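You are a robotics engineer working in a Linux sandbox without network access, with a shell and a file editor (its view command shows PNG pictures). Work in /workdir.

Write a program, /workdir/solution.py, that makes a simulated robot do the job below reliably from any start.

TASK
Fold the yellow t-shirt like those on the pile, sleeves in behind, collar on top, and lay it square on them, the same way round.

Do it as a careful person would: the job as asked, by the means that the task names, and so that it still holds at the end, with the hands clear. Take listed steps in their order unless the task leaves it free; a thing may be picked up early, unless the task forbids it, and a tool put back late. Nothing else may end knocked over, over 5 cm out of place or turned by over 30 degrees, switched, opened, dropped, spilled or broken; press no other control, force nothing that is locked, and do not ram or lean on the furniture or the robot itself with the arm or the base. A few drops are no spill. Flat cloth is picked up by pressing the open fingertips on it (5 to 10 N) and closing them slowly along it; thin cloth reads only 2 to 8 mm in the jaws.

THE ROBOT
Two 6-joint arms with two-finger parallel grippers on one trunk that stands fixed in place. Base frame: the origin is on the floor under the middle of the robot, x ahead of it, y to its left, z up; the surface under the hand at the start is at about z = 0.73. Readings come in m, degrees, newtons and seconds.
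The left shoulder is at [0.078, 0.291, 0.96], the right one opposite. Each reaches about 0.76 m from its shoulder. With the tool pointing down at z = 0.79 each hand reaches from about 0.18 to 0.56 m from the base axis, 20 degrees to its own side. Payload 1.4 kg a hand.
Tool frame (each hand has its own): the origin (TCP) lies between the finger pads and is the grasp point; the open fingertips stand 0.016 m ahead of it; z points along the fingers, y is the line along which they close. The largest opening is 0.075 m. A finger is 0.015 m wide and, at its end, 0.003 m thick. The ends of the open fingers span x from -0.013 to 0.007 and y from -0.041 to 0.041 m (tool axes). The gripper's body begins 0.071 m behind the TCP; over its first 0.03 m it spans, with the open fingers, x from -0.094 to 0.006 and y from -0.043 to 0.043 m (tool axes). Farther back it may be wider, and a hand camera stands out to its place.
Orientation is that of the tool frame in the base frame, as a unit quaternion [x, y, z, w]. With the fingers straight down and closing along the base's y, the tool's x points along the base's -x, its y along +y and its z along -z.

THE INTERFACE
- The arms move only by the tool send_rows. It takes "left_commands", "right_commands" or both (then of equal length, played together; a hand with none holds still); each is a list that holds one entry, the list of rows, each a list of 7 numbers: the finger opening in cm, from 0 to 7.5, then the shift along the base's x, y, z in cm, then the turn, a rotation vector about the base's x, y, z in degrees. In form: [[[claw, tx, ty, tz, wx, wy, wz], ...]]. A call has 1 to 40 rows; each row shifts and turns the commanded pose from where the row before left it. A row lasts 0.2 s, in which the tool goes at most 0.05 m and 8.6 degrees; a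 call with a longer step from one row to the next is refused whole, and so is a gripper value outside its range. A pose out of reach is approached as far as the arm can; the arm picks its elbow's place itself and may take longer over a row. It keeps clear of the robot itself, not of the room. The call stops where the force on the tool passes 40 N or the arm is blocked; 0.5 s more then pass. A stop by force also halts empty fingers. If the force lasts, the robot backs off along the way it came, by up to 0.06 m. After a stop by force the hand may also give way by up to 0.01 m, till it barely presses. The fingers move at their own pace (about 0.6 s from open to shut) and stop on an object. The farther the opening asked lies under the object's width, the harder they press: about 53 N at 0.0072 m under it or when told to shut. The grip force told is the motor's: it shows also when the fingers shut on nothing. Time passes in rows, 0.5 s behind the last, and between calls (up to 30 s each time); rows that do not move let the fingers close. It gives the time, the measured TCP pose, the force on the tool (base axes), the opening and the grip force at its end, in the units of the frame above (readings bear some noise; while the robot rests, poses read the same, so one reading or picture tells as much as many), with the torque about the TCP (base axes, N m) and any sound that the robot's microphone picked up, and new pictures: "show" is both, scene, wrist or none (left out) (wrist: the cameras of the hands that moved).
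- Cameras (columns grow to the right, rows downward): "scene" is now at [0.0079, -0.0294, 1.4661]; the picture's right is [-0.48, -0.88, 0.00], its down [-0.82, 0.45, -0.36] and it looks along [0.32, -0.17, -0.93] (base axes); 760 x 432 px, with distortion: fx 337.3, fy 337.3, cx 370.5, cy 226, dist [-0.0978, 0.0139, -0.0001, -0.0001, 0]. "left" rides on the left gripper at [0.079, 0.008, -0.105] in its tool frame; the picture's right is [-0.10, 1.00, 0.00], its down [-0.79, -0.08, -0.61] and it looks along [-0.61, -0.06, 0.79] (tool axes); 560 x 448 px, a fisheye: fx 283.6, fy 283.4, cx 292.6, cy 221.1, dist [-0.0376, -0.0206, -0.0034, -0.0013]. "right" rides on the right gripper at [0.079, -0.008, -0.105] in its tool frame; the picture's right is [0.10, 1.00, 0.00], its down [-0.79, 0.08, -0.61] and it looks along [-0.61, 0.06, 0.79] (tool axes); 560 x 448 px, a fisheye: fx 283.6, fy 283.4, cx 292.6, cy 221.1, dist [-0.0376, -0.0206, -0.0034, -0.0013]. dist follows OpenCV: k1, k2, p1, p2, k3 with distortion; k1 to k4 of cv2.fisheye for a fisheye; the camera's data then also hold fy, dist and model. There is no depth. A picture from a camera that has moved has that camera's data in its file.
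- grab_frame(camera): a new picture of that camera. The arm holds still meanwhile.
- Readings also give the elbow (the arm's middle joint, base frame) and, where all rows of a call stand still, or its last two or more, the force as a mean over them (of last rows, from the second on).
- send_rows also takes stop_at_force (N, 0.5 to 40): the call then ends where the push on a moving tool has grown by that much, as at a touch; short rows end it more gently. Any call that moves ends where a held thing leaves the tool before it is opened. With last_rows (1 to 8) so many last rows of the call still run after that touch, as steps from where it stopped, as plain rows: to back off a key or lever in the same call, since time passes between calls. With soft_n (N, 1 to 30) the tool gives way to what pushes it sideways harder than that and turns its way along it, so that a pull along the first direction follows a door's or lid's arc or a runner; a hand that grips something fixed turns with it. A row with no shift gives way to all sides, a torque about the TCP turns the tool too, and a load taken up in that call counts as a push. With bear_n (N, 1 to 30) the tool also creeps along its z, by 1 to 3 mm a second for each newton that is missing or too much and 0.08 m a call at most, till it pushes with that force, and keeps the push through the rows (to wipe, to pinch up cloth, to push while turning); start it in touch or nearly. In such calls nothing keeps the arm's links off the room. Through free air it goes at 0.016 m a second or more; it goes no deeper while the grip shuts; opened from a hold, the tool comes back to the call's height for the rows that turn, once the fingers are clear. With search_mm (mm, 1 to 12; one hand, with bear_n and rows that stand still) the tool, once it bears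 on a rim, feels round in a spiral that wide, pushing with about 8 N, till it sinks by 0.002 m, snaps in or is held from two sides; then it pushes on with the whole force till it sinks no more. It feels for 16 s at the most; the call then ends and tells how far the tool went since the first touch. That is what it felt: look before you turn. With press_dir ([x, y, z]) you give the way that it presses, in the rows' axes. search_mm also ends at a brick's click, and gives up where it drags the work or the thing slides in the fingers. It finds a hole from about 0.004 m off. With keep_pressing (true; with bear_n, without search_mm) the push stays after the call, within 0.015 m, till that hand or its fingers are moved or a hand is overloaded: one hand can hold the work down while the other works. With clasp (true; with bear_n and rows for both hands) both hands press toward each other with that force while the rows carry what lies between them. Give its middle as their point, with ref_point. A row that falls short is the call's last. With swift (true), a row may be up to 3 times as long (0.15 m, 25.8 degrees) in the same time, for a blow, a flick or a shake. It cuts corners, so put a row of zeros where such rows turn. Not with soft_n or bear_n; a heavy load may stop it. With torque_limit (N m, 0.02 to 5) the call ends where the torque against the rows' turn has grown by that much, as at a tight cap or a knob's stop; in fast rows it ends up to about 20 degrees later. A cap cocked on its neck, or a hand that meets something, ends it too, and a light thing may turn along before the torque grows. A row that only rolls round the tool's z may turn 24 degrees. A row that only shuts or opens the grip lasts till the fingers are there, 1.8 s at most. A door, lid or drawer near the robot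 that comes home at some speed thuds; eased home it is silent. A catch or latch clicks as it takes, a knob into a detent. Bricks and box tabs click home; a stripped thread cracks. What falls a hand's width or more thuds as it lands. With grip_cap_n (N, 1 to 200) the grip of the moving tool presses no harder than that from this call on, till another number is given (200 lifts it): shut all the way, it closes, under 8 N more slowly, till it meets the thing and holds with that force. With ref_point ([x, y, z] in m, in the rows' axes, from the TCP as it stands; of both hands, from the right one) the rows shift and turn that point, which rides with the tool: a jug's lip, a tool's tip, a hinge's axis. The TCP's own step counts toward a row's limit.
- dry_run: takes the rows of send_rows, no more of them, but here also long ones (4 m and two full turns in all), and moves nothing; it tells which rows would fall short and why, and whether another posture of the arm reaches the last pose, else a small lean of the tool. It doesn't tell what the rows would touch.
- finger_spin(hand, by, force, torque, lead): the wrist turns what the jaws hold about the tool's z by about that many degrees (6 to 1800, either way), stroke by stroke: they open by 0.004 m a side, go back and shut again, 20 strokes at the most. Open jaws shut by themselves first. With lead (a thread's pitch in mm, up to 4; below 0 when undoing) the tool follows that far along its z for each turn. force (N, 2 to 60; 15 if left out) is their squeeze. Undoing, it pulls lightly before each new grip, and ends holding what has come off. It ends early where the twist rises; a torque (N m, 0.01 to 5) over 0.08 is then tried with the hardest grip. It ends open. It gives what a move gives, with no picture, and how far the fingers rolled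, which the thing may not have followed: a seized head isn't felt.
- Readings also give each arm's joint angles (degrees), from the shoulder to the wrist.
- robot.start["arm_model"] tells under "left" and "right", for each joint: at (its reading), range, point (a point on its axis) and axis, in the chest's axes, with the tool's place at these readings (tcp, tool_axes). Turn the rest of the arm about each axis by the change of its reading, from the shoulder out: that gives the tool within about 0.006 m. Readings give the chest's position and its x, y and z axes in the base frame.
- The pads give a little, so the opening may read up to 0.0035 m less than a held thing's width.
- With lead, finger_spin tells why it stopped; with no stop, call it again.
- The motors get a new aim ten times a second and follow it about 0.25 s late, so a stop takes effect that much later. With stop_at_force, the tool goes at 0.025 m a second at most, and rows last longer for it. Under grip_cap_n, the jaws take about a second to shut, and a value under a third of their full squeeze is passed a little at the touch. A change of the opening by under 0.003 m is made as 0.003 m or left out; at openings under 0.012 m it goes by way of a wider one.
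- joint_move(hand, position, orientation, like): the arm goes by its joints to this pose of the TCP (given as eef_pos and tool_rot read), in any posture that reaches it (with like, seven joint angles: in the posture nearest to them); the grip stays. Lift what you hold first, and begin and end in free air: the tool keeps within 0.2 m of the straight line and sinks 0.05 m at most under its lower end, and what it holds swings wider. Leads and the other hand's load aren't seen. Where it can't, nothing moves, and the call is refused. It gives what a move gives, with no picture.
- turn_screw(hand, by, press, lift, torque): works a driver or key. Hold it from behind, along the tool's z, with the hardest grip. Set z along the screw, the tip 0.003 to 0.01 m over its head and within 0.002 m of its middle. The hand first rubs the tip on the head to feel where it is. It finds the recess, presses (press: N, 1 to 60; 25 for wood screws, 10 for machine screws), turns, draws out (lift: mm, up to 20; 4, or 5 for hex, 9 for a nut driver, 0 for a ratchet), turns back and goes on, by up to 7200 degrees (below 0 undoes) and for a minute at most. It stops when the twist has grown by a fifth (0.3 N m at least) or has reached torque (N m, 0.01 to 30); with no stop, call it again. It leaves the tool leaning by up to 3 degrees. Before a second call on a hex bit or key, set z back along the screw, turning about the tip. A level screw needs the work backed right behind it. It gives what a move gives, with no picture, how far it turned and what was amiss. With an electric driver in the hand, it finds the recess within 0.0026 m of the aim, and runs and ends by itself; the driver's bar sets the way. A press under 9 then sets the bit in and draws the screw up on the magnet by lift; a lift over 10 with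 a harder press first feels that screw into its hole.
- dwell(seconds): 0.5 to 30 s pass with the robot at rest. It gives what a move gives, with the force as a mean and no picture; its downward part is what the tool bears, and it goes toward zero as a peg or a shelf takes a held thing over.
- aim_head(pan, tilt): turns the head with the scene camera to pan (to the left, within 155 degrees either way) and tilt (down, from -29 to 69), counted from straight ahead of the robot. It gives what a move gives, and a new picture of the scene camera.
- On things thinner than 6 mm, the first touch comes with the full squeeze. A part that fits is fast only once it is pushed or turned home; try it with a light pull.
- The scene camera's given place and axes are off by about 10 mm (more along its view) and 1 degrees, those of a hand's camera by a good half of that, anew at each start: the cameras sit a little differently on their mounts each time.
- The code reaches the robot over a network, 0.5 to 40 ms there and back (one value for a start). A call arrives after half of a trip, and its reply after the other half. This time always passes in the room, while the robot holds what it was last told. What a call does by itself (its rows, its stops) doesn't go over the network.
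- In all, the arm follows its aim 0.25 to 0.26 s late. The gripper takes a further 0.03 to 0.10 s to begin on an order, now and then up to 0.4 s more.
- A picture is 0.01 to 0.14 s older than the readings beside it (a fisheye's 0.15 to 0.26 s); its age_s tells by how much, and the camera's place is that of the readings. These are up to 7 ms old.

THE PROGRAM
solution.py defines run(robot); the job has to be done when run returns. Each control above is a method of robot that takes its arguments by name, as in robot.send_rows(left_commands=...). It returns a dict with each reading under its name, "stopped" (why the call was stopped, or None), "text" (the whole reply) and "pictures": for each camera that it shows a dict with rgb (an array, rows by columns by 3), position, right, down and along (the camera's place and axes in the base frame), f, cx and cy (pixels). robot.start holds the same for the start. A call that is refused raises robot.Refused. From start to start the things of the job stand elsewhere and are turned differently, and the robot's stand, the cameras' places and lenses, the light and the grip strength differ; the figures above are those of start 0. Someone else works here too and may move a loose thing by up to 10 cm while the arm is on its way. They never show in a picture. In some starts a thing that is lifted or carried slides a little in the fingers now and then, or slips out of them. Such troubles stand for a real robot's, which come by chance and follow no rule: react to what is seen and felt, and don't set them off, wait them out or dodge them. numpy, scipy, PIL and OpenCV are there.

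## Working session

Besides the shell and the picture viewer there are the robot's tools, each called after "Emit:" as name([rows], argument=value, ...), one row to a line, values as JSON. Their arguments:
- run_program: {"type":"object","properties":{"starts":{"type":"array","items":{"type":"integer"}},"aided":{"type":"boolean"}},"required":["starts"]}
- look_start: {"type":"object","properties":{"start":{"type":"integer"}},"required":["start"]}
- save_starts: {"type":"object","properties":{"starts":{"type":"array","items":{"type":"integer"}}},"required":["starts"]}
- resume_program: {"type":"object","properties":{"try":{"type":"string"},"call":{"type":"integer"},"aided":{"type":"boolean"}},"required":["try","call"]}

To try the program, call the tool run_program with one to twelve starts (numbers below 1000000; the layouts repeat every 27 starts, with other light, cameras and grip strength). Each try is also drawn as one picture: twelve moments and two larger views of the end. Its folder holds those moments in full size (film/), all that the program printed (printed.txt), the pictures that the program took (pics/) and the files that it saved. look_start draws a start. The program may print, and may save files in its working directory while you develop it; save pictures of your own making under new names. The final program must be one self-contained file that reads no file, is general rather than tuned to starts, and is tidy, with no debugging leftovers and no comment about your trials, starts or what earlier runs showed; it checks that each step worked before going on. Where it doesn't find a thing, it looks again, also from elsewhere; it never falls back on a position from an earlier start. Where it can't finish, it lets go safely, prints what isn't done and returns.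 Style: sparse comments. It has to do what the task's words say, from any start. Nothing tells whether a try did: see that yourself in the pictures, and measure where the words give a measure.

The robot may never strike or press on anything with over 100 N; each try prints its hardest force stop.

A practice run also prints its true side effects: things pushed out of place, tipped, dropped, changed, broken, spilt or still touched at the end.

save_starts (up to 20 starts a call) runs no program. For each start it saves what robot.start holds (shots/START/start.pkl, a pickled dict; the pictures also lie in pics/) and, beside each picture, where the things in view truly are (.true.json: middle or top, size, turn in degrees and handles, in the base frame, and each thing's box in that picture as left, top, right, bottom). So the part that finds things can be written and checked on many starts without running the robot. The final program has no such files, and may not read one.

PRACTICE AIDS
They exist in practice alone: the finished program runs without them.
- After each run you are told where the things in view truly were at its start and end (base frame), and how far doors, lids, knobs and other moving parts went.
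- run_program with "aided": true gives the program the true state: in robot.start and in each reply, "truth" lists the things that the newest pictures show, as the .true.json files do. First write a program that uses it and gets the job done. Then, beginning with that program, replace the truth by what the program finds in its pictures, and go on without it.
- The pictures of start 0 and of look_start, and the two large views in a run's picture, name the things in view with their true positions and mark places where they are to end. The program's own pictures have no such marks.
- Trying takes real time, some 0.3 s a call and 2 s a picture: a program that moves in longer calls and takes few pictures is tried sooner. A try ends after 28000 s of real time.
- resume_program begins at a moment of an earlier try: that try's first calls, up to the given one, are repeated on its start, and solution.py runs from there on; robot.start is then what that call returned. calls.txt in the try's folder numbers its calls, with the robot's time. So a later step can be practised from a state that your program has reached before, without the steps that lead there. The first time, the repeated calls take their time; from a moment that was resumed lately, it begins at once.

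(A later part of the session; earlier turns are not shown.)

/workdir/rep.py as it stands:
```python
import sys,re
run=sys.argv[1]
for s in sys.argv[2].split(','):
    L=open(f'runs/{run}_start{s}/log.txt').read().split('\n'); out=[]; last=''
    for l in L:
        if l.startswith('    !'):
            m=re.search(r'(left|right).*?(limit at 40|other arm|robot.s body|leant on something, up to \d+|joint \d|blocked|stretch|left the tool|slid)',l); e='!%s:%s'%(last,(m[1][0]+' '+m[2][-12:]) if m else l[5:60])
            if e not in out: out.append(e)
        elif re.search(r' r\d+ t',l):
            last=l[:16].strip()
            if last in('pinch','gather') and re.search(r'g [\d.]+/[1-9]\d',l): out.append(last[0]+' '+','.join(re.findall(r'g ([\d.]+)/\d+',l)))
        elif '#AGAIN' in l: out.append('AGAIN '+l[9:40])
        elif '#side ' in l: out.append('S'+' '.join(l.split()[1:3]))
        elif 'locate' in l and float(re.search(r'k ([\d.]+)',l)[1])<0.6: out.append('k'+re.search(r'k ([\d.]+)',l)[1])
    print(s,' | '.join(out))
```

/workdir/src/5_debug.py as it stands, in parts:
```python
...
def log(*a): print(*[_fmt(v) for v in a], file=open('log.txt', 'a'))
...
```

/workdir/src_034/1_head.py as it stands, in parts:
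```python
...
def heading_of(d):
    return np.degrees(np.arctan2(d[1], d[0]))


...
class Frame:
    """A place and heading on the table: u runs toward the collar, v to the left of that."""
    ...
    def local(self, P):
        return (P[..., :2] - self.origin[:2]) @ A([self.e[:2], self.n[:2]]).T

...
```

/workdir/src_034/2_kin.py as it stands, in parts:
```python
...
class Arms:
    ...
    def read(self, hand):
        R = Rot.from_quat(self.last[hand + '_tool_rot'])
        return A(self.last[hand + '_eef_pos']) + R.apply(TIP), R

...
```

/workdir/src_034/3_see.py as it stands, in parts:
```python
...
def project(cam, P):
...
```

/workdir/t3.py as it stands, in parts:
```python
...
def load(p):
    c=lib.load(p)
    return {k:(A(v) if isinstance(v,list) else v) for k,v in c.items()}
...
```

View /workdir/v/c.png

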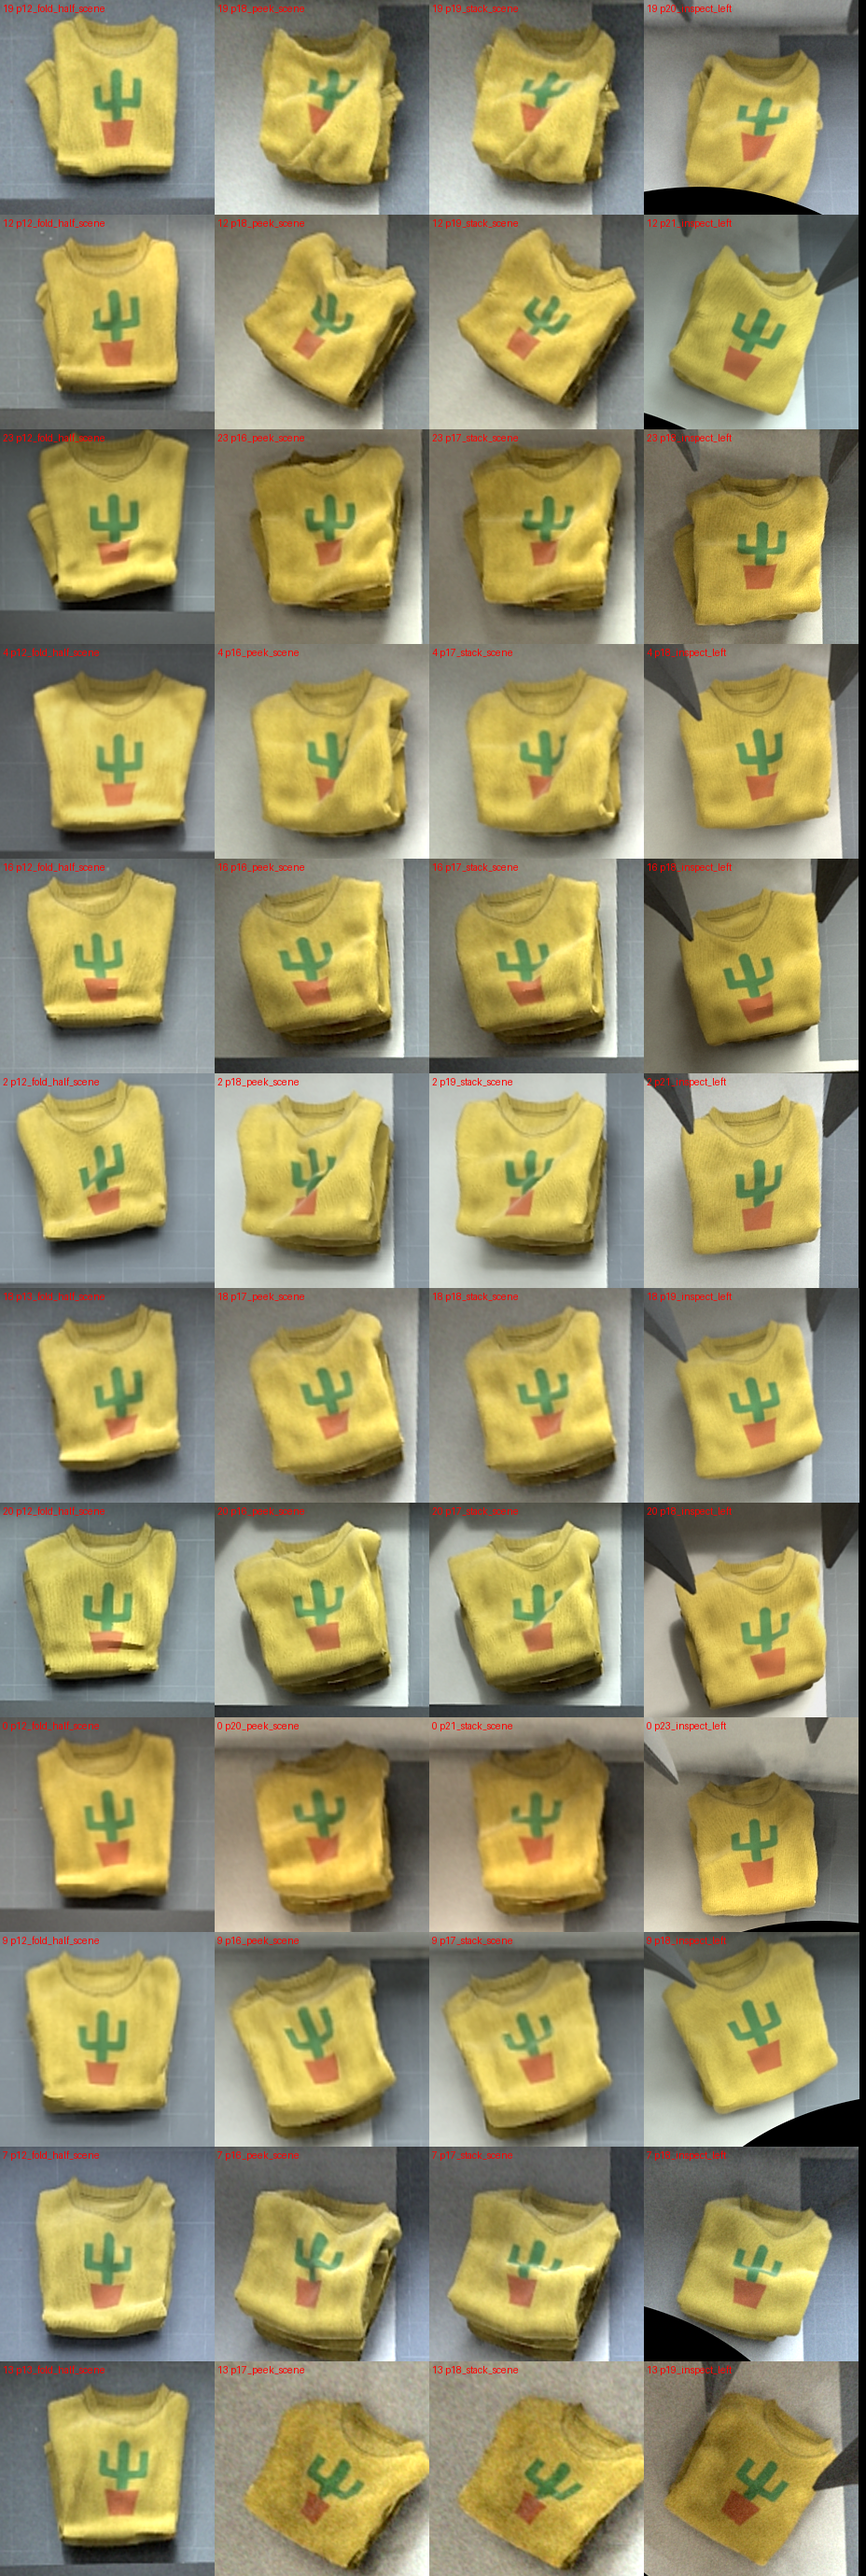

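View /workdir/v/a.png

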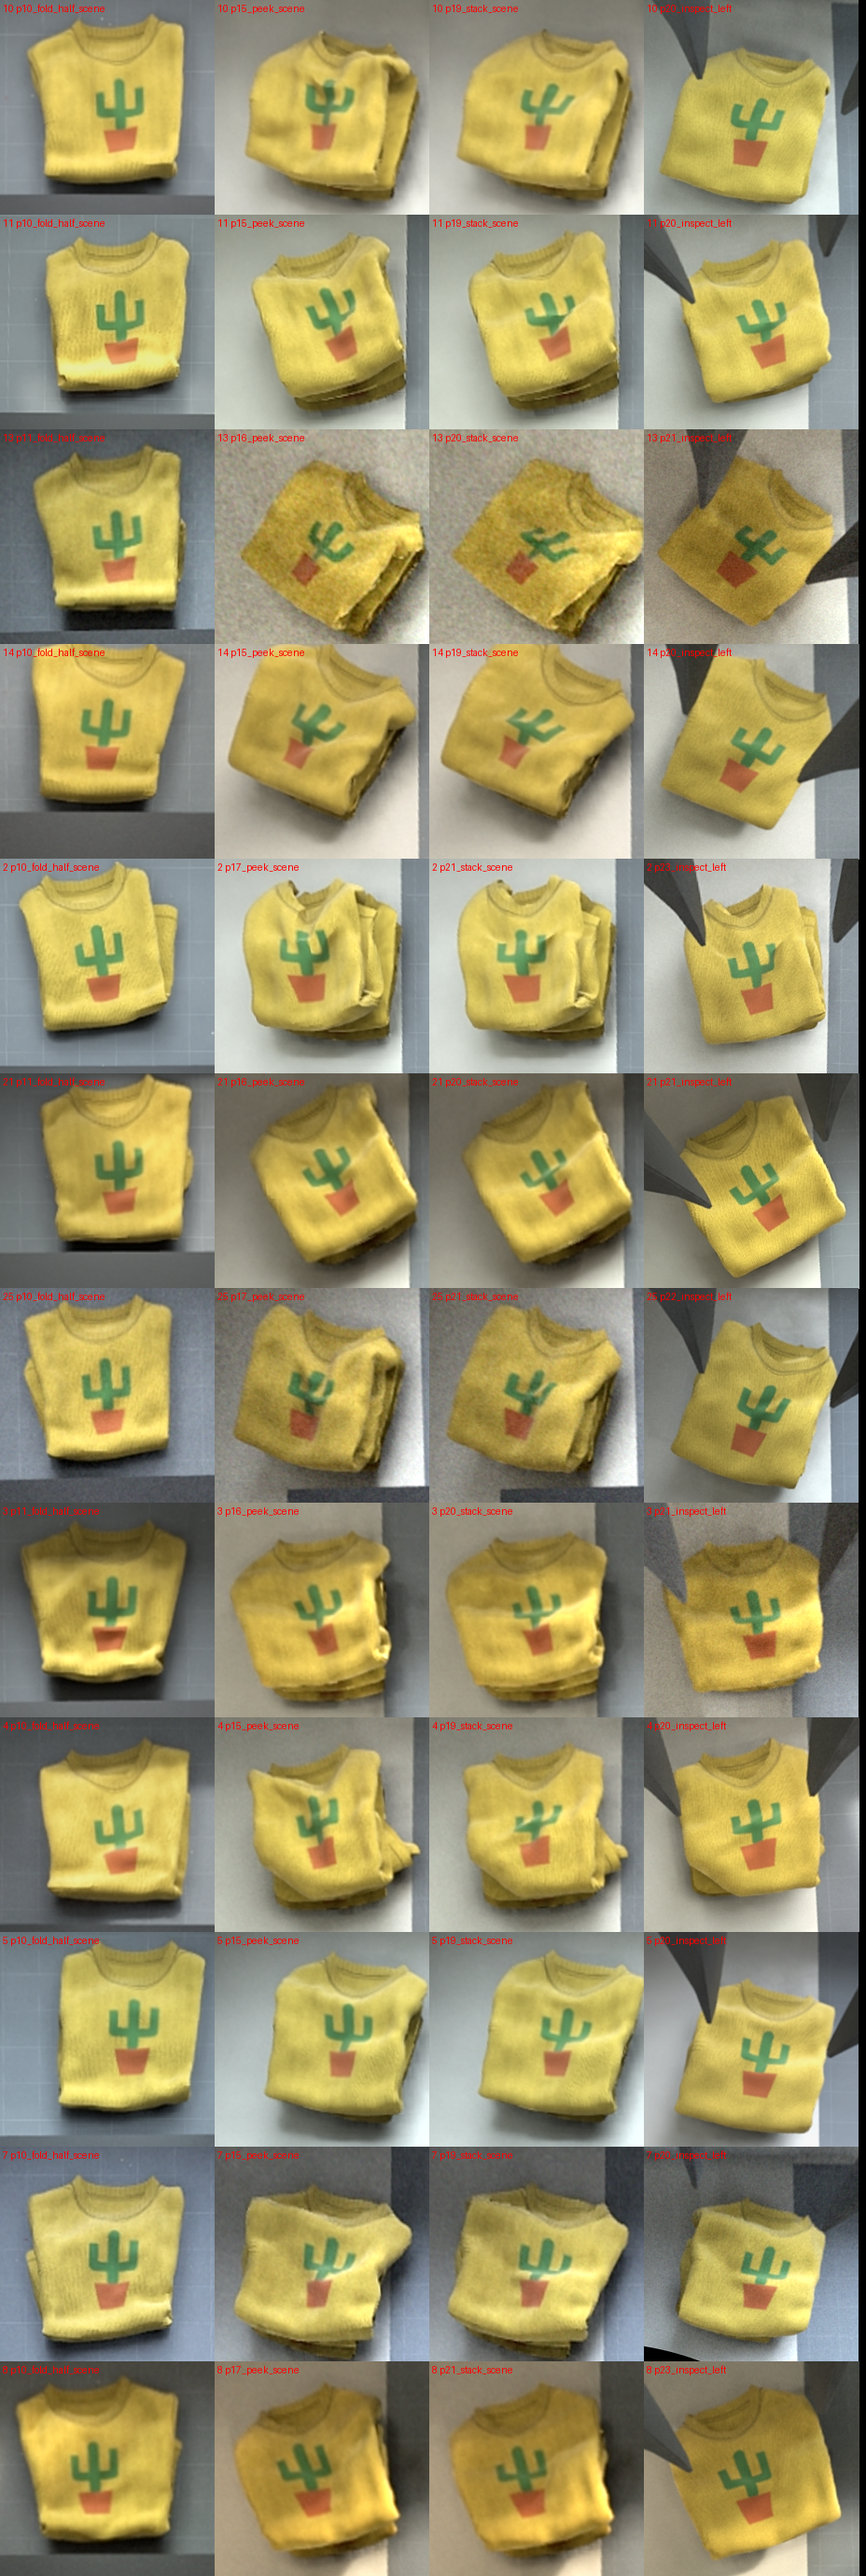

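```bash
cd /workdir && for r in 033 034 035; do echo $r; python3 rep.py $r $(ls -d runs/${r}_start* | sed 's/.*start//' | paste -sd,); done; cat > hm.py <<'E'
import sys,glob,json,re,numpy as np,solution as S
def T(p): return json.load(open(p))['truth']
def tt(p): return [t for t in T(p) if t['name']=='yellow t-shirt'][0]
for run in sys.argv[1].split(','):
  for d in sorted(glob.glob(f'runs/{run}_start*')):
    out=d[5:].ljust(13)
    t=tt(sorted(glob.glob(d+'/p*look_fold_half_scene.json'))[-1]); c=np.array(t['corners']); c=c[np.argsort(c[:,0])]; m=c[:2].mean(0); F=S.Frame(m,S.heading_of(np.array(t['neck'])-m))
    o=F.local(np.array(t['own_corners']))*1000; out+='mat hem %4d,%4d %4d,%4d mid %3d'%(*o[:2].ravel(),o[:2,1].mean())
    for tag in ('peek','stack'):
        P=sorted(glob.glob(d+f'/p*look_{tag}_scene.json'))
        if not P: continue
        t=tt(P[-1]); p=sorted([q for q in T(P[-1]) if q['name'].startswith('folded')],key=lambda q:-q['centre'][2]); F=S.Frame(p[0]['centre'],p[0]['yaw']+90)
        o=F.local(np.array(t['own_corners']))*1000; out+=' | hem %4d,%4d %4d,%4d mid %3d nk %3d'%(*o[:2].ravel(),o[:2,1].mean(),1000*F.local(np.array(t['neck']))[1])
    print(out)
E
python3 hm.py 034,035
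```

```text
033
0 S1 right | p 4.0 | S-1 left | p 0.0 | p 7.9,7.6 | g 3.2,7.5 | g 7.3 | !gather:l limit at 40 | g 8.1
1 S1 right | p 2.9 | p 3.6 | S-1 left | p 4.0 | p 6.8,6.8 | g 7.9,7.6
13 S1 right | p 4.0 | S-1 left | p 4.3 | p 3.4 | p 7.4,6.7 | g 7.6,8.3
15 S-1 left | S1 right | p 4.0 | p 8.6,6.8 | g 6.8,8.8
17 S-1 left | p 2.9 | S1 right | p 2.4 | p 7.5,7.0 | !stack:r stretch | g 7.7,8.1
19 S-1 left | p 3.1 | p 4.1 | S1 right | p 4.4 | p 4.1 | p 7.0,7.0 | g 4.9,6.1
2 S-1 left | S1 right | p 2.9 | p 7.6,7.3 | g 8.1,3.9 | g 7.7
22 S1 right | p 4.2 | p 3.6 | S-1 left | p 3.5 | p 6.8,6.6 | g 7.5,7.7
24 S-1 left | p 6.3 | S1 right | p 8.3,6.9 | g 8.3,6.9
26 S1 right | p 4.3 | S-1 left | p 2.9 | p 4.3 | p 10.4,9.4 | g 7.9,7.2
6 S-1 left | p 3.6 | S1 right | p 3.6 | p 6.9,7.2 | g 7.5,8.1
9 S1 right | p 3.8 | S-1 left | p 7.2,7.2 | g 8.0,7.2
034
10 S1 right | p 2.8 | p 3.8 | S-1 left | p 1.8 | p 3.8 | p 3.5 | p 6.6,6.6 | g 4.6,7.7 | g 7.7 | g 8.8
11 S1 right | S-1 left | p 4.1 | p 6.8,7.5 | g 7.5,7.1
13 S1 right | p 2.9 | S-1 left | p 2.5 | p 3.8 | p 7.0,6.5 | g 6.5,7.2
14 S1 right | p 4.0 | S-1 left | p 3.6 | p 7.9,6.8 | g 7.2,7.6
2 S-1 left | p 5.7 | p 3.5 | S1 right | p 4.0 | p 7.3,7.4 | g 7.3,6.0
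21 S1 right | p 4.5 | S-1 left | p 3.2 | p 7.3,6.7 | g 8.5,7.8
25 S-1 left | p 2.9 | S1 right | p 2.7 | p 7.3,7.3 | g 8.4,6.5
3 S1 right | p 4.0 | S-1 left | p 4.0 | p 7.6,7.3 | g 8.3,6.6
4 S1 right | p 2.8 | p 4.0 | S-1 left | p 3.4 | p 7.4,6.5 | g 6.8,7.4
5 S1 right | p 4.0 | S-1 left | p 4.0 | p 3.6 | p 6.8,6.4 | g 8.0,6.8
7 S1 right | p 3.8 | S-1 left | p 4.0 | p 3.5 | p 7.0,7.4 | g 7.4,8.2
8 S-1 left | p 3.0 | S1 right | p 3.5 | p 4.3 | p 7.5,7.0 | g 5.1,5.5
035
0 S1 right | p 4.0 | S-1 left | p 4.6 | p 7.3,6.7 | g 6.9,7.9
12 S-1 left | S1 right | p 3.5 | p 7.4,7.7 | g 7.0,8.6
13 S1 right | p 3.6 | S-1 left | p 2.0 | p 3.6 | p 2.9 | p 7.0,7.4 | g 7.6,7.4
16 S1 right | p 2.7 | p 3.7 | S-1 left | p 3.6 | p 3.2 | p 7.3,7.3 | g 7.8,7.5
18 S1 right | p 4.2 | p 3.7 | S-1 left | p 3.2 | p 7.0,6.7 | g 8.5,7.0
19 S-1 left | S1 right | p 2.4 | p 3.7 | p 6.1,7.3 | !gather:l limit at 40 | g 8.0,7.5
2 S-1 left | p 2.9 | S1 right | p 3.9 | p 7.2,7.0 | g 7.5,8.4
20 S1 right | p 4.1 | S-1 left | p 3.4 | p 6.8,7.1 | g 6.8,8.5
23 S1 right | p 4.4 | p 3.7 | S-1 left | p 3.7 | p 3.5 | p 7.5,6.8 | g 6.8,7.3
4 S1 right | p 2.8 | p 3.1 | S-1 left | p 2.8 | p 2.8 | p 7.4,6.5 | g 8.7,6.8
7 S1 right | p 3.8 | S-1 left | p 3.8 | p 6.9,6.9 | g 7.5,7.0
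9 S1 right | p 4.2 | S-1 left | p 3.8 | p 6.8,7.2 | g 8.4,6.8
034_start10  mat hem  141,  56  137, -32 mid  11 | hem   52,  54   38,  -9 mid  22 nk   0 | hem   52,  56   35, -21 mid  17 nk  -8
034_start11  mat hem  141,  50  160, -36 mid   6 | hem   48,  45   62, -35 mid   4 nk  -3 | hem   48,  45   63, -37 mid   4 nk  -8
034_start13  mat hem  143,  47  124, -51 mid  -2 | hem   47,  42    6, -47 mid  -2 nk -18 | hem   45,  43    6, -48 mid  -2 nk -33
034_start14  mat hem  132,  36  132, -25 mid   5 | hem   32,  28   26, -29 mid   0 nk -14 | hem   32,  26   25, -36 mid  -5 nk -26
034_start2   mat hem  154,  37  143, -83 mid -23 | hem   52,  42   63, -43 mid   0 nk  34 | hem   54,  52   59, -49 mid   1 nk  29
034_start21  mat hem  151,  43  127, -55 mid  -5 | hem   47,  58   23, -39 mid   9 nk   7 | hem   47,  57   22, -41 mid   8 nk   6
034_start25  mat hem  144,  57  161, -16 mid  20 | hem   40,  37   55, -61 mid -12 nk -11 | hem   42,  36   52, -61 mid -12 nk -25
034_start3   mat hem  129,  69  135, -32 mid  18 | hem   37,  70   42, -35 mid  17 nk  -5 | hem   37,  71   41, -38 mid  16 nk  -9
034_start4   mat hem  152,  31  142, -46 mid  -7 | hem  -34,-121   34, -43 mid -82 nk   5 | hem  -38,-119   28, -55 mid -87 nk -17
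034_start5   mat hem  124,  63  127, -45 mid   8 | hem   24,  64   19, -56 mid   3 nk  -2 | hem   23,  64   16, -56 mid   4 nk  -8
034_start7   mat hem  117,  75  150, -19 mid  28 | hem   25,  52   55, -43 mid   4 nk -24 | hem   25,  54   55, -44 mid   4 nk -29
034_start8   mat hem  153,  29  125, -89 mid -30 | hem   52,  42   36, -72 mid -14 nk  16 | hem   52,  39   32, -78 mid -19 nk  11
035_start0   mat hem  152,  28  129, -25 mid   1 | hem   37,  34   32, -31 mid   1 nk  -1 | hem   42,  27   30, -36 mid  -4 nk -12
035_start12  mat hem  154,  71  154, -49 mid  10 | hem   67,  37   53, -50 mid  -6 nk -14 | hem   69,  39   52, -50 mid  -5 nk -22
035_start13  mat hem  138,  55  155, -11 mid  21 | hem   50,  31   55, -34 mid  -1 nk -27 | hem   52,  33   56, -37 mid  -1 nk -34
035_start16  mat hem  166,  42  152, -43 mid   0 | hem   71,  55   63, -33 mid  11 nk  18 | hem   71,  55   63, -36 mid   9 nk  14
035_start18  mat hem  142,  50  147, -33 mid   8 | hem   58,  43   58, -41 mid   0 nk  -9 | hem   60,  39   59, -46 mid  -3 nk -17
035_start19  mat hem  146,  94  153, -24 mid  34 | hem   51,  63   11, -95 mid -15 nk  -3 | hem   52,  65   -1,-101 mid -17 nk -20
035_start2   mat hem  160,  44  153, -56 mid  -5 | hem   63,  37   62, -40 mid  -1 nk   2 | hem   64,  38   58, -47 mid  -4 nk  -6
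035_start20  mat hem  148,  66  169, -17 mid  24 | hem   60,  51   75, -20 mid  15 nk  -9 | hem   60,  54   76, -27 mid  13 nk -21
035_start23  mat hem  131,  80  139, -37 mid  21 | hem   28,  92   44, -30 mid  30 nk   8 | hem   29,  93   43, -35 mid  28 nk   0
035_start4   mat hem  142,  61  153, -26 mid  17 | hem   47,  51   16, -85 mid -16 nk   0 | hem   49,  54   15, -85 mid -15 nk   1
035_start7   mat hem  136,  51  143, -49 mid   0 | hem   54,  39   47, -60 mid -10 nk -12 | hem   53,  40   47, -64 mid -12 nk -18
035_start9   mat hem  147,  58  146, -68 mid  -4 | hem   46,  45   37, -65 mid  -9 nk  -8 | hem   45,  46   42, -68 mid -11 nk  -6
```

```bash
cd /workdir && cat > lf.py <<'E'
import sys,glob,json,numpy as np,lib
from PIL import Image, ImageDraw
ims=[]
for k in sys.argv[1].split(','):
    run,s=k.split('_'); d=f'runs/{run}_start{s}'
    row=Image.new('RGB',(900,250))
    for j,h in enumerate(('left','right')):
        p=sorted(glob.glob(d+f'/p??_lift_{h}.png'))[-1]; row.paste(Image.open(p).crop((20,20,560,448)).resize((315,250)),(j*315,0))
    p=sorted(glob.glob(d+'/p??_lift_scene.png'))[-1]; c=lib.load(p[:-4]); t=[t for t in c['truth'] if t['name']=='yellow t-shirt'][0]
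    u,v=lib.project(c,np.array(t['centre'])); u,v=int(u),int(v)
    row.paste(Image.open(p).crop((u-81,v-75,u+81,v+75)).resize((270,250),Image.BICUBIC),(630,0)); ImageDraw.Draw(row).text((3,3),k,fill='red'); ims.append(row)
W=Image.new('RGB',(1800,250*((len(ims)+1)//2)))
for i,im in enumerate(ims): W.paste(im,(i%2*900,i//2*250))
W.save('v/b.png')
E
python3 lf.py 034_4,035_4,035_19,034_25,034_2,035_23,034_5,035_16,034_8,035_18
```

```text
(no output)
```

View /workdir/v/b.png

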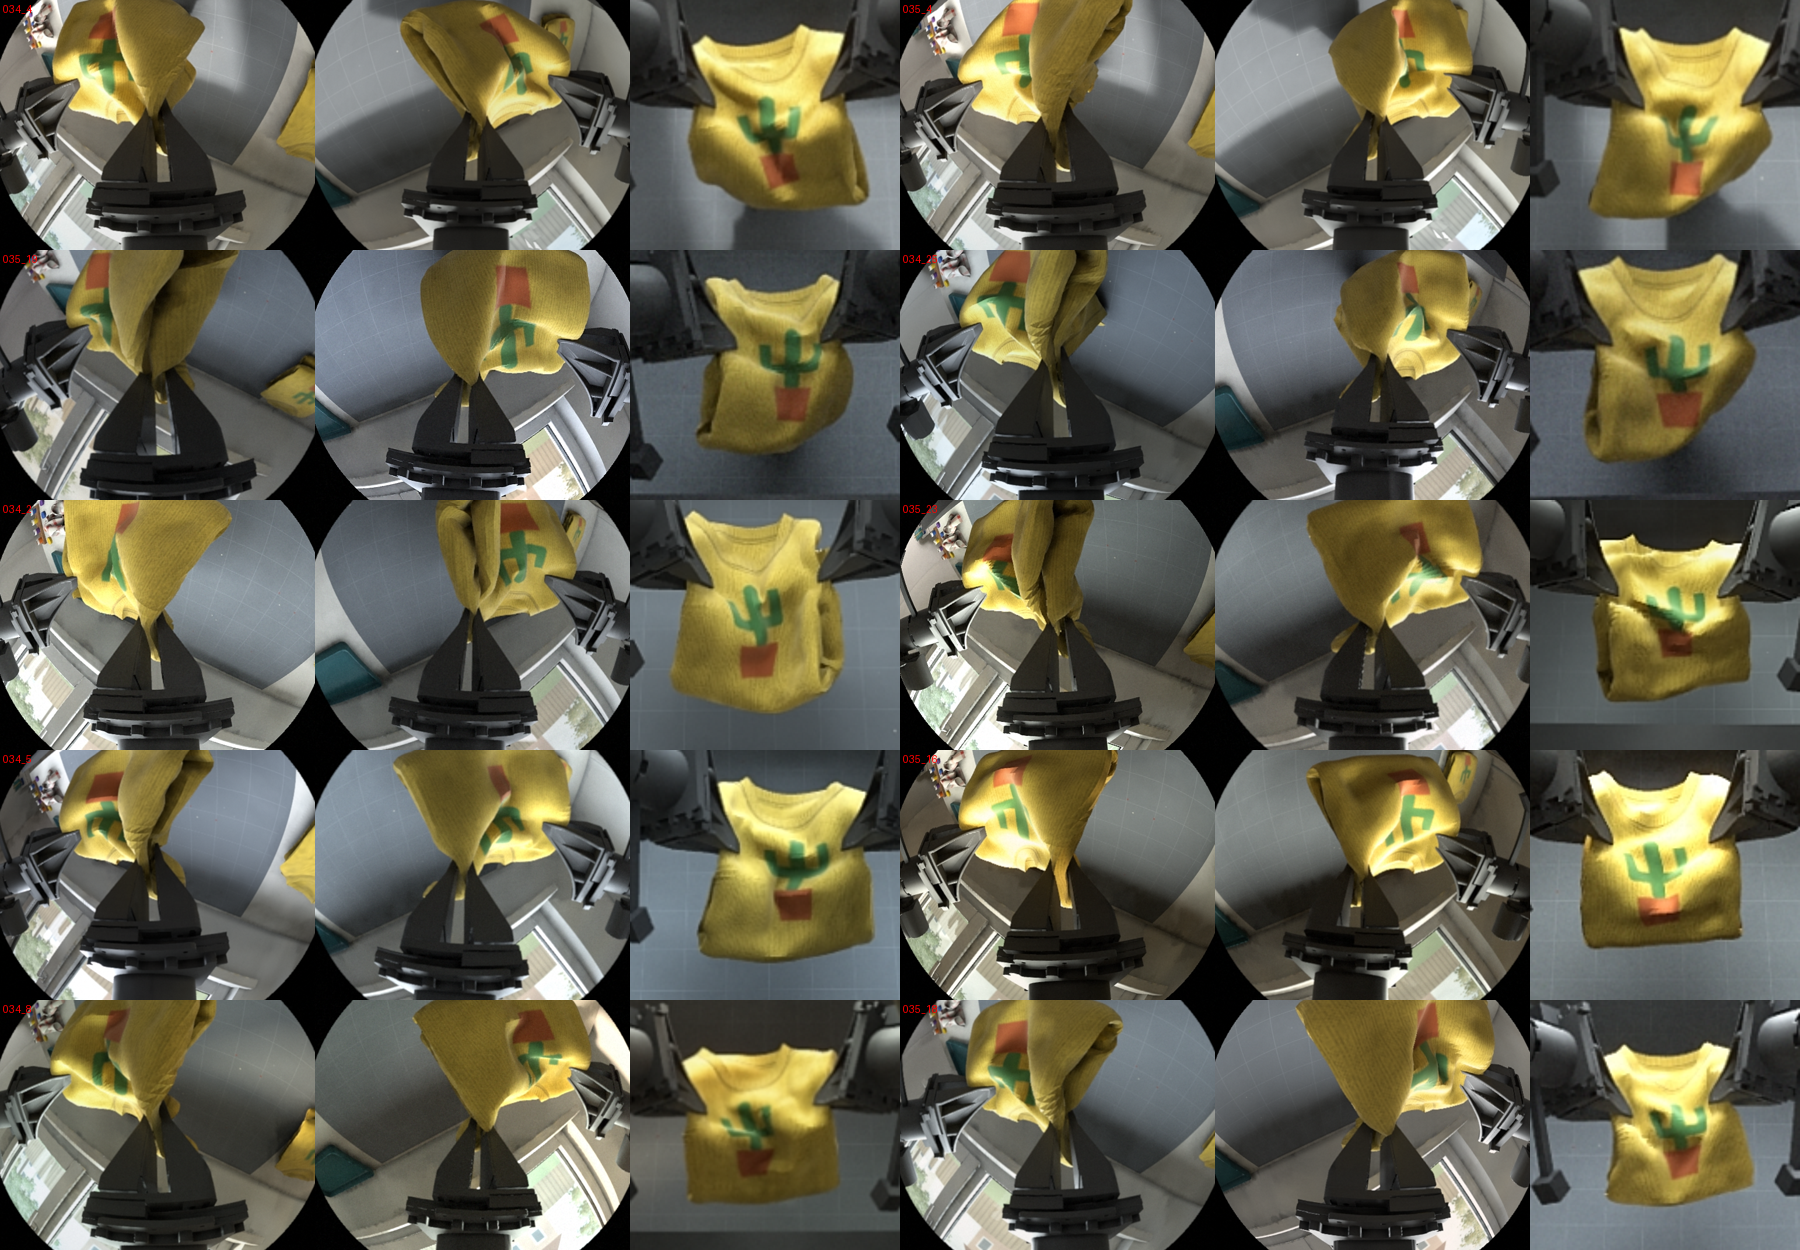

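```bash
cd /workdir && for k in 034_start4 035_start4 035_start19 034_start25 034_start5 035_start16; do echo == $k; awk '/#packet/{f=1} f&&/^lift/{print;exit} f' runs/$k/log.txt | cut -c1-190; done; ls old; head -30 runs/035_start19/calls.txt
```

```text
== 034_start4
  #packet [0.33,-0.014,0.73] 3.360 [[0.091,-0.091],[0.094,-0.095],[0.098,-0.096],[0.098,-0.096],[0.099,-0.1]] 0.216
gather           r655 t102.6 | l 0.330 0.077 0.795 (3 12 -13) e[2,-2,7] Fz 1 g 65.4/0 | r 0.350 -0.073 0.791 (3 12 12) e[2,2,5] Fz 1 g 65.4/0
   locate l change [-1,1] d [-5,-1,-2] rot [2,-1,-2] k 0.92 n 271
   locate r change [7,10] d [-6,-18,2] rot [3,0,-5] k 1.00 n 227
gather           r667 t105.2 | l 0.331 0.071 0.742 (3 11 -14) e[1,2,0] Fz 1 g 65.4/1 | r 0.341 -0.076 0.738 (3 11 10) e[1,0,0] Fz 2 g 65.4/0
gather           r678 t106.2 | l 0.330 0.071 0.741 (3 11 -14) e[0,2,-1] Fz 3 g 65.4/0 | r 0.340 -0.077 0.737 (3 11 10) e[0,0,-2] Fz 6 g 65.4/0
gather           r720 t109.8 | l 0.333 0.044 0.741 (3 11 -22) e[2,2,6] Fz 8 g 6.8/14 | r 0.341 -0.049 0.737 (3 12 17) e[3,0,5] Fz 5 g 7.4/19
lift             r749 t112.2 | l 0.300 0.043 0.893 (3 10 -36) e[-1,4,-8] Fz -2 g 6.5/13 | r 0.307 -0.055 0.888 (2 11 31) e[-1,-4,-9] Fz -3 g 7.1/17
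== 035_start4
  #packet [0.327,-0.025,0.73] 0.022 [[0.089,-0.091],[0.093,-0.095],[0.101,-0.103],[0.109,-0.111],[0.111,-0.117]] 0.214
gather           r663 t107.1 | l 0.332 0.062 0.795 (0 12 -12) e[2,-2,5] Fz 2 g 74.7/0 | r 0.343 -0.087 0.793 (0 12 13) e[3,1,6] Fz 2 g 75.0/0
   locate l change [-6,-1] d [-8,-3,1] rot [3,0,-1] k 0.95 n 227
   locate r change [5,14] d [-8,-13,2] rot [-1,0,-6] k 0.89 n 228
gather           r672 t109.5 | l 0.335 0.056 0.742 (0 12 -14) e[1,0,2] Fz 4 g 74.7/0 | r 0.334 -0.093 0.740 (0 12 13) e[1,0,1] Fz 1 g 75.0/0
gather           r681 t110.4 | l 0.335 0.056 0.742 (0 12 -14) e[1,-1,0] Fz 4 g 74.7/0 | r 0.334 -0.093 0.740 (0 12 12) e[0,-1,-1] Fz 4 g 74.7/0
gather           r734 t114.1 | l 0.335 0.026 0.741 (0 12 -22) e[2,1,5] Fz 8 g 8.7/21 | r 0.336 -0.064 0.736 (0 12 20) e[3,-4,2] Fz 6 g 6.8/9
lift             r789 t116.4 | l 0.302 0.026 0.892 (0 10 -36) e[-2,2,-9] Fz -2 g 8.1/18 | r 0.303 -0.064 0.889 (0 11 34) e[0,-4,-9] Fz -2 g 6.2/7
== 035_start19
  #packet [0.341,0.017,0.73] 2.007 [[0.085,-0.089],[0.09,-0.092],[0.101,-0.093],[0.092,-0.094],[0.067,-0.095]] 0.217
gather           r612 t117.9 | l 0.331 0.109 0.789 (1 21 -12) e[0,0,3] Fz 2 g 72.9/0 | r 0.340 -0.038 0.796 (2 19 12) e[1,1,5] Fz 2 g 73.1/0
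   locate l change [-4,-11] d [3,-14,6] rot [-3,-6,-2] k 0.85 n 294
   locate r change [-3,-7] d [2,-33,-3] rot [-1,0,-1] k 1.00 n 256
gather           r625 t120.7 | l 0.332 0.111 0.736 (1 21 -10) e[-3,1,-1] Fz 0 g 72.9/0 | r 0.341 -0.022 0.747 (2 19 13) e[1,1,3] Fz 2 g 73.1/0
gather           r635 t121.6 | l 0.326 0.115 0.730 (2 20 -9) e[-9,5,-6] Fz 2 g 72.9/0 | r 0.341 -0.022 0.745 (2 19 13) e[0,1,-1] Fz 3 g 73.1/0
gather           r649 t123.0 | l 0.328 0.115 0.728 (2 20 -9) e[-8,36,5] Fz 1 g 57.1/0 | r 0.343 -0.014 0.747 (2 20 14) e[3,-22,8] Fz 0 g 57.6/0
    ! stopped in row 4 (left hand): the force on the tool passed its limit at 40 N (the readings are from after the stop); the commanded pose is now the measured one
gather           r666 t124.7 | l 0.331 0.112 0.770 (2 20 -10) e[-4,2,-5] Fz -1 g 72.8/0 | r 0.334 -0.028 0.779 (1 18 12) e[-7,-5,-11] Fz -2 g 72.8/0
gather           r677 t126.5 | l 0.333 0.111 0.728 (1 21 -6) e[-2,1,1] Fz 5 g 72.8/0 | r 0.339 -0.025 0.745 (1 19 9) e[-2,-2,2] Fz 4 g 72.8/0
gather           r692 t127.4 | l 0.333 0.111 0.728 (1 21 -6) e[-2,0,0] Fz 2 g 72.8/0 | r 0.339 -0.025 0.745 (1 19 9) e[-2,-1,0] Fz 3 g 72.8/0
gather           r767 t131.1 | l 0.336 0.081 0.725 (1 21 -13) e[0,1,1] Fz 5 g 8.0/26 | r 0.340 0.003 0.745 (2 20 16) e[1,-5,4] Fz 6 g 7.5/6
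lift             r828 t133.4 | l 0.303 0.082 0.882 (2 21 -32) e[-3,4,-8] Fz -2 g 7.8/25 | r 0.305 0.000 0.895 (1 18 34) e[-4,-8,-12] Fz -2 g 5.3/56
== 034_start25
  #packet [0.342,0.005,0.73] 5.428 [[0.085,-0.088],[0.09,-0.09],[0.098,-0.093],[0.087,-0.098],[0.09,-0.103]] 0.216
gather           r689 t117.8 | l 0.334 0.084 0.788 (5 11 -12) e[3,0,4] Fz 2 g 63.2/0 | r 0.341 -0.082 0.793 (5 8 13) e[4,1,6] Fz 2 g 63.4/0
   locate l change [6,-3] d [9,8,2] rot [-2,-2,3] k 0.97 n 236
   locate r change [-1,1] d [12,2,1] rot [-2,0,0] k 0.98 n 244
gather           r699 t120.5 | l 0.324 0.078 0.737 (5 11 -10) e[0,1,-1] Fz 1 g 63.2/0 | r 0.339 -0.075 0.740 (5 8 14) e[3,-1,1] Fz 3 g 63.4/0
gather           r708 t121.4 | l 0.322 0.080 0.734 (5 11 -9) e[-2,3,-3] Fz 3 g 63.2/0 | r 0.339 -0.075 0.740 (5 8 14) e[3,-1,0] Fz 4 g 63.4/0
gather           r751 t125.1 | l 0.328 0.052 0.732 (5 12 -17) e[2,1,3] Fz 8 g 8.4/19 | r 0.336 -0.052 0.739 (5 8 21) e[2,-3,4] Fz 6 g 6.5/12
lift             r784 t127.5 | l 0.296 0.051 0.885 (6 11 -31) e[-1,4,-9] Fz -2 g 8.2/18 | r 0.304 -0.054 0.892 (5 8 35) e[0,-3,-8] Fz -2 g 6.3/10
== 034_start5
  #packet [0.348,-0.044,0.73] -4.338 [[0.09,-0.089],[0.09,-0.091],[0.092,-0.092],[0.092,-0.093],[0.094,-0.094]] 0.232
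gather           r645 t98.8 | l 0.350 0.070 0.787 (-4 12 -13) e[5,0,4] Fz 2 g 59.6/0 | r 0.344 -0.104 0.788 (-4 12 13) e[0,0,5] Fz 2 g 60.4/0
   locate l change [-4,-4] d [6,-30,1] rot [-2,-1,1] k 0.90 n 212
   locate r change [1,-1] d [-1,-28,1] rot [1,-2,0] k 0.93 n 242
gather           r658 t101.3 | l 0.348 0.062 0.739 (-4 12 -10) e[3,0,1] Fz 1 g 59.6/0 | r 0.342 -0.095 0.738 (-4 11 11) e[-1,-1,-1] Fz 1 g 60.4/0
gather           r670 t102.3 | l 0.344 0.066 0.734 (-4 11 -10) e[-1,4,-5] Fz 1 g 59.6/0 | r 0.341 -0.096 0.736 (-4 11 11) e[-2,-2,-2] Fz 4 g 60.4/0
gather           r720 t105.9 | l 0.346 0.040 0.733 (-4 12 -17) e[3,2,3] Fz 7 g 8.0/13 | r 0.345 -0.071 0.734 (-4 12 18) e[0,-3,3] Fz 5 g 6.8/16
lift             r749 t108.3 | l 0.312 0.041 0.886 (-3 11 -32) e[-1,1,-9] Fz -3 g 7.6/10 | r 0.314 -0.070 0.888 (-4 11 33) e[-1,-5,-8] Fz -3 g 6.4/14
== 035_start16
  #packet [0.395,-0.01,0.73] 1.596 [[0.081,-0.081],[0.086,-0.086],[0.093,-0.091],[0.099,-0.095],[0.096,-0.098]] 0.209
gather           r714 t109.2 | l 0.368 0.065 0.791 (1 11 -12) e[-2,1,4] Fz 0 g 59.8/0 | r 0.380 -0.099 0.790 (1 12 12) e[1,-1,6] Fz 0 g 60.4/0
   locate l change [-7,-1] d [16,15,0] rot [3,-2,-1] k 0.98 n 264
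   locate r change [-2,2] d [16,4,1] rot [0,-3,0] k 0.99 n 267
gather           r728 t111.8 | l 0.378 0.053 0.742 (1 12 -14) e[0,0,2] Fz 0 g 60.0/0 | r 0.380 -0.090 0.739 (1 12 12) e[0,-2,1] Fz 2 g 60.4/0
gather           r745 t112.7 | l 0.377 0.054 0.740 (1 12 -14) e[0,1,-2] Fz 4 g 59.8/0 | r 0.379 -0.091 0.737 (1 11 12) e[-1,-3,-2] Fz 2 g 60.4/0
gather           r804 t115.9 | l 0.379 0.027 0.743 (1 12 -22) e[1,-1,8] Fz 7 g 7.8/23 | r 0.382 -0.067 0.736 (1 12 19) e[2,-3,4] Fz 5 g 7.5/13
lift             r850 t118.3 | l 0.347 0.030 0.891 (2 11 -36) e[-1,3,-10] Fz -3 g 7.7/20 | r 0.349 -0.067 0.890 (1 11 34) e[-1,-4,-8] Fz -2 g 7.1/11
base.py
exp.py
kin.py
1 1.1 s aim_head
2 3.2 s send_rows
3 7.6 s send_rows
4 11.1 s send_rows
5 12.6 s send_rows
6 14.0 s send_rows
7 16.4 s send_rows
8 18.8 s send_rows
9 20.3 s send_rows
10 21.7 s send_rows
11 23.8 s send_rows
12 27.9 s send_rows
13 31.9 s send_rows
14 34.2 s send_rows
15 37.0 s send_rows
16 41.1 s send_rows
17 42.4 s send_rows
18 43.7 s send_rows
19 47.8 s send_rows
20 50.5 s send_rows
21 51.9 s send_rows
22 53.3 s send_rows
23 55.4 s send_rows
24 58.6 s send_rows
25 62.4 s send_rows
26 64.7 s send_rows
27 67.5 s send_rows
28 71.6 s send_rows
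29 74.2 s send_rows
30 77.3 s send_rows
```

```bash
cd /workdir && cat > lz.py <<'E'
import sys,glob,json,re,numpy as np,solution as S
def T(p): return json.load(open(p))['truth']
def tt(p): return [t for t in T(p) if t['name']=='yellow t-shirt'][0]
for run in sys.argv[1].split(','):
  for d in sorted(glob.glob(f'runs/{run}_start*')):
    try:
        t=tt(sorted(glob.glob(d+'/p*lift_scene.json'))[-1]); L=open(d+'/log.txt').read()
        m=re.findall(r'#packet \[(.*?),(.*?),.*?\] (\S+) (\[\[.*\]\])',L)[-1]; F=S.Frame((float(m[0]),float(m[1])),float(m[2])); w=np.array(eval(m[3]))
        t0=tt(sorted(glob.glob(d+'/p*look_fold_half_scene.json'))[-1]); G=S.Frame(t0['centre'],F.heading); H=S.Frame(t['centre'],F.heading)
        o=np.array(t['own_corners']); o0=np.array(t0['own_corners'])
        print(d[5:].ljust(12),'half %3d'%((w[2,0]-w[2,1])*500),'before',' '.join('%4d,%4d'%tuple(G.local(p)*1000) for p in o0[:2]),' lifted',' '.join('%4d,%4d,%4d'%(*H.local(p)*1000,1000*(p[2]-t['top_z'])) for p in o[:2]),' cz %d'%(1000*(t['centre'][2]-t['top_z'])))
    except Exception as e: print(d,repr(e))
E
python3 lz.py 032,033,034,035
```

```text
032_start0   half  89 before   65,  41   45, -31  lifted   57,  41, -65   33, -31, -65  cz -57
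032_start1   half  96 before   62,  59   62, -33  lifted   53,  52, -38   58, -21, -58  cz -51
032_start13  half  98 before   78, 101   44, -44  lifted   56,  82, -19   42, -41, -67  cz -50
032_start15  half  98 before   77,  52   60, -70  lifted   71,  46, -40   50, -54, -35  cz -48
032_start17  half  97 before   80,  64   57, -54  lifted   57,  50, -38   59, -32, -78  cz -67
032_start19  half 103 before   50,  50   50, -57  lifted   49,  42, -46   45, -45, -58  cz -55
032_start2   half  98 before   62,  59   66, -16  lifted   58,  47, -48   69, -21, -67  cz -49
032_start22  half  95 before   65,  38   57, -69  lifted   64,  41, -44   43, -52, -39  cz -48
032_start24  half  96 before   72,  58   69, -44  lifted   61,  40, -32   78,  30,-166  cz -60
032_start26  half 107 before   67,  92   57, -90  lifted   59,  65, -14   50, -59, -22  cz -51
032_start6   half  87 before   75,  35   32, -50  lifted   73,  44, -61   25, -40, -35  cz -44
032_start9   half  92 before   79,  45    4, -57  lifted   68,  36, -38   32,  -4,-153  cz -63
033_start0   half 103 before   40, 108   54, -52  lifted   23,  74, -16   50, -42, -42  cz -48
033_start1   half  89 before   51,  48   58, -51  lifted   44,  48, -37   51, -39, -40  cz -48
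033_start13  half  90 before   54,  49   40, -61  lifted   48,  50, -35   37, -51, -42  cz -50
033_start15  half  96 before   67,  34   44, -84  lifted   63,  34, -55   41, -68, -18  cz -48
033_start17  half  97 before   71,  56   61, -50  lifted   67,  44, -36   52, -40, -67  cz -57
033_start19  half  97 before   56,  28   42, -66  lifted   57,  24, -53   31, -59, -44  cz -55
033_start2   half 100 before   65,  57   71, -29  lifted   55,  34, -40   68,  53,-148  cz -63
033_start22  half  99 before   75,  26   56, -67  lifted   73,  33, -45   46, -57, -35  cz -49
033_start24  half  98 before   64,  48   49, -82  lifted   55,  37, -37   39, -63, -30  cz -56
033_start26  half  87 before   72,  65   66, -47  lifted   59,  56, -21   56, -42, -48  cz -49
033_start6   half  95 before   63,  53   41, -65  lifted   53,  42, -38   27, -57, -22  cz -53
033_start9   half 104 before   59,  98   66, -43  lifted   54,  75, -22   56, -43, -48  cz -49
034_start10  half  94 before   59,  47   45, -40  lifted   50,  39, -29   33, -28, -61  cz -54
034_start11  half  91 before   59,  49   75, -38  lifted   53,  46, -43   65, -37, -54  cz -44
034_start13  half  90 before   61,  38   27, -56  lifted   54,  41, -44   19, -48, -39  cz -49
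034_start14  half  90 before   45,  31   43, -30  lifted   38,  34, -47   31, -24, -49  cz -53
034_start2   half  96 before   69,  48   67, -72  lifted   63,  39, -44   55, -58, -32  cz -52
034_start21  half  94 before   65,  42   35, -54  lifted   57,  48, -38   31, -37, -39  cz -47
034_start25  half  95 before   58,  47   70, -27  lifted   50,  41, -40   86,  33,-166  cz -64
034_start3   half  97 before   49,  61   44, -40  lifted   38,  54, -28   42, -29, -48  cz -47
034_start4   half  97 before   68,  35   57, -42  lifted   72, -32,-151   43, -39, -54  cz -67
034_start5   half  92 before   36,  60   38, -48  lifted   26,  52, -27   32, -48, -43  cz -53
034_start7   half  95 before   31,  67   66, -27  lifted   26,  56, -27   62, -29, -51  cz -44
034_start8   half 103 before   67,  37   44, -82  lifted   60,  44, -49   35, -64, -25  cz -49
035_start0   half  85 before   62,  33   39, -20  lifted   57,  38, -49   29, -15, -58  cz -51
035_start12  half  91 before   69,  72   69, -48  lifted   60,  60, -31   65, -34, -38  cz -41
035_start13  half  90 before   55,  43   69, -24  lifted   54,  41, -34   64, -23, -52  cz -44
035_start16  half  92 before   77,  50   70, -35  lifted   72,  45, -41   61, -36, -52  cz -46
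035_start18  half  84 before   63,  47   66, -36  lifted   61,  43, -36   61, -34, -51  cz -45
035_start19  half  97 before   64,  90   66, -28  lifted   51,  58,  -8   79,  23,-149  cz -66
035_start2   half  89 before   82,  45   69, -54  lifted   76,  46, -53   62, -39, -39  cz -44
035_start20  half  96 before   60,  56   77, -28  lifted   60,  51, -44   72, -27, -60  cz -43
035_start23  half  92 before   30,  83   53, -33  lifted   26,  63, -18   48, -30, -43  cz -46
035_start4   half 102 before   55,  59   65, -28  lifted   46,  38, -33   73,  25,-132  cz -68
035_start7   half  89 before   55,  45   61, -55  lifted   52,  37, -39   53, -45, -50  cz -48
035_start9   half  97 before   60,  56   60, -70  lifted   57,  54, -43   51, -59, -40  cz -48
```

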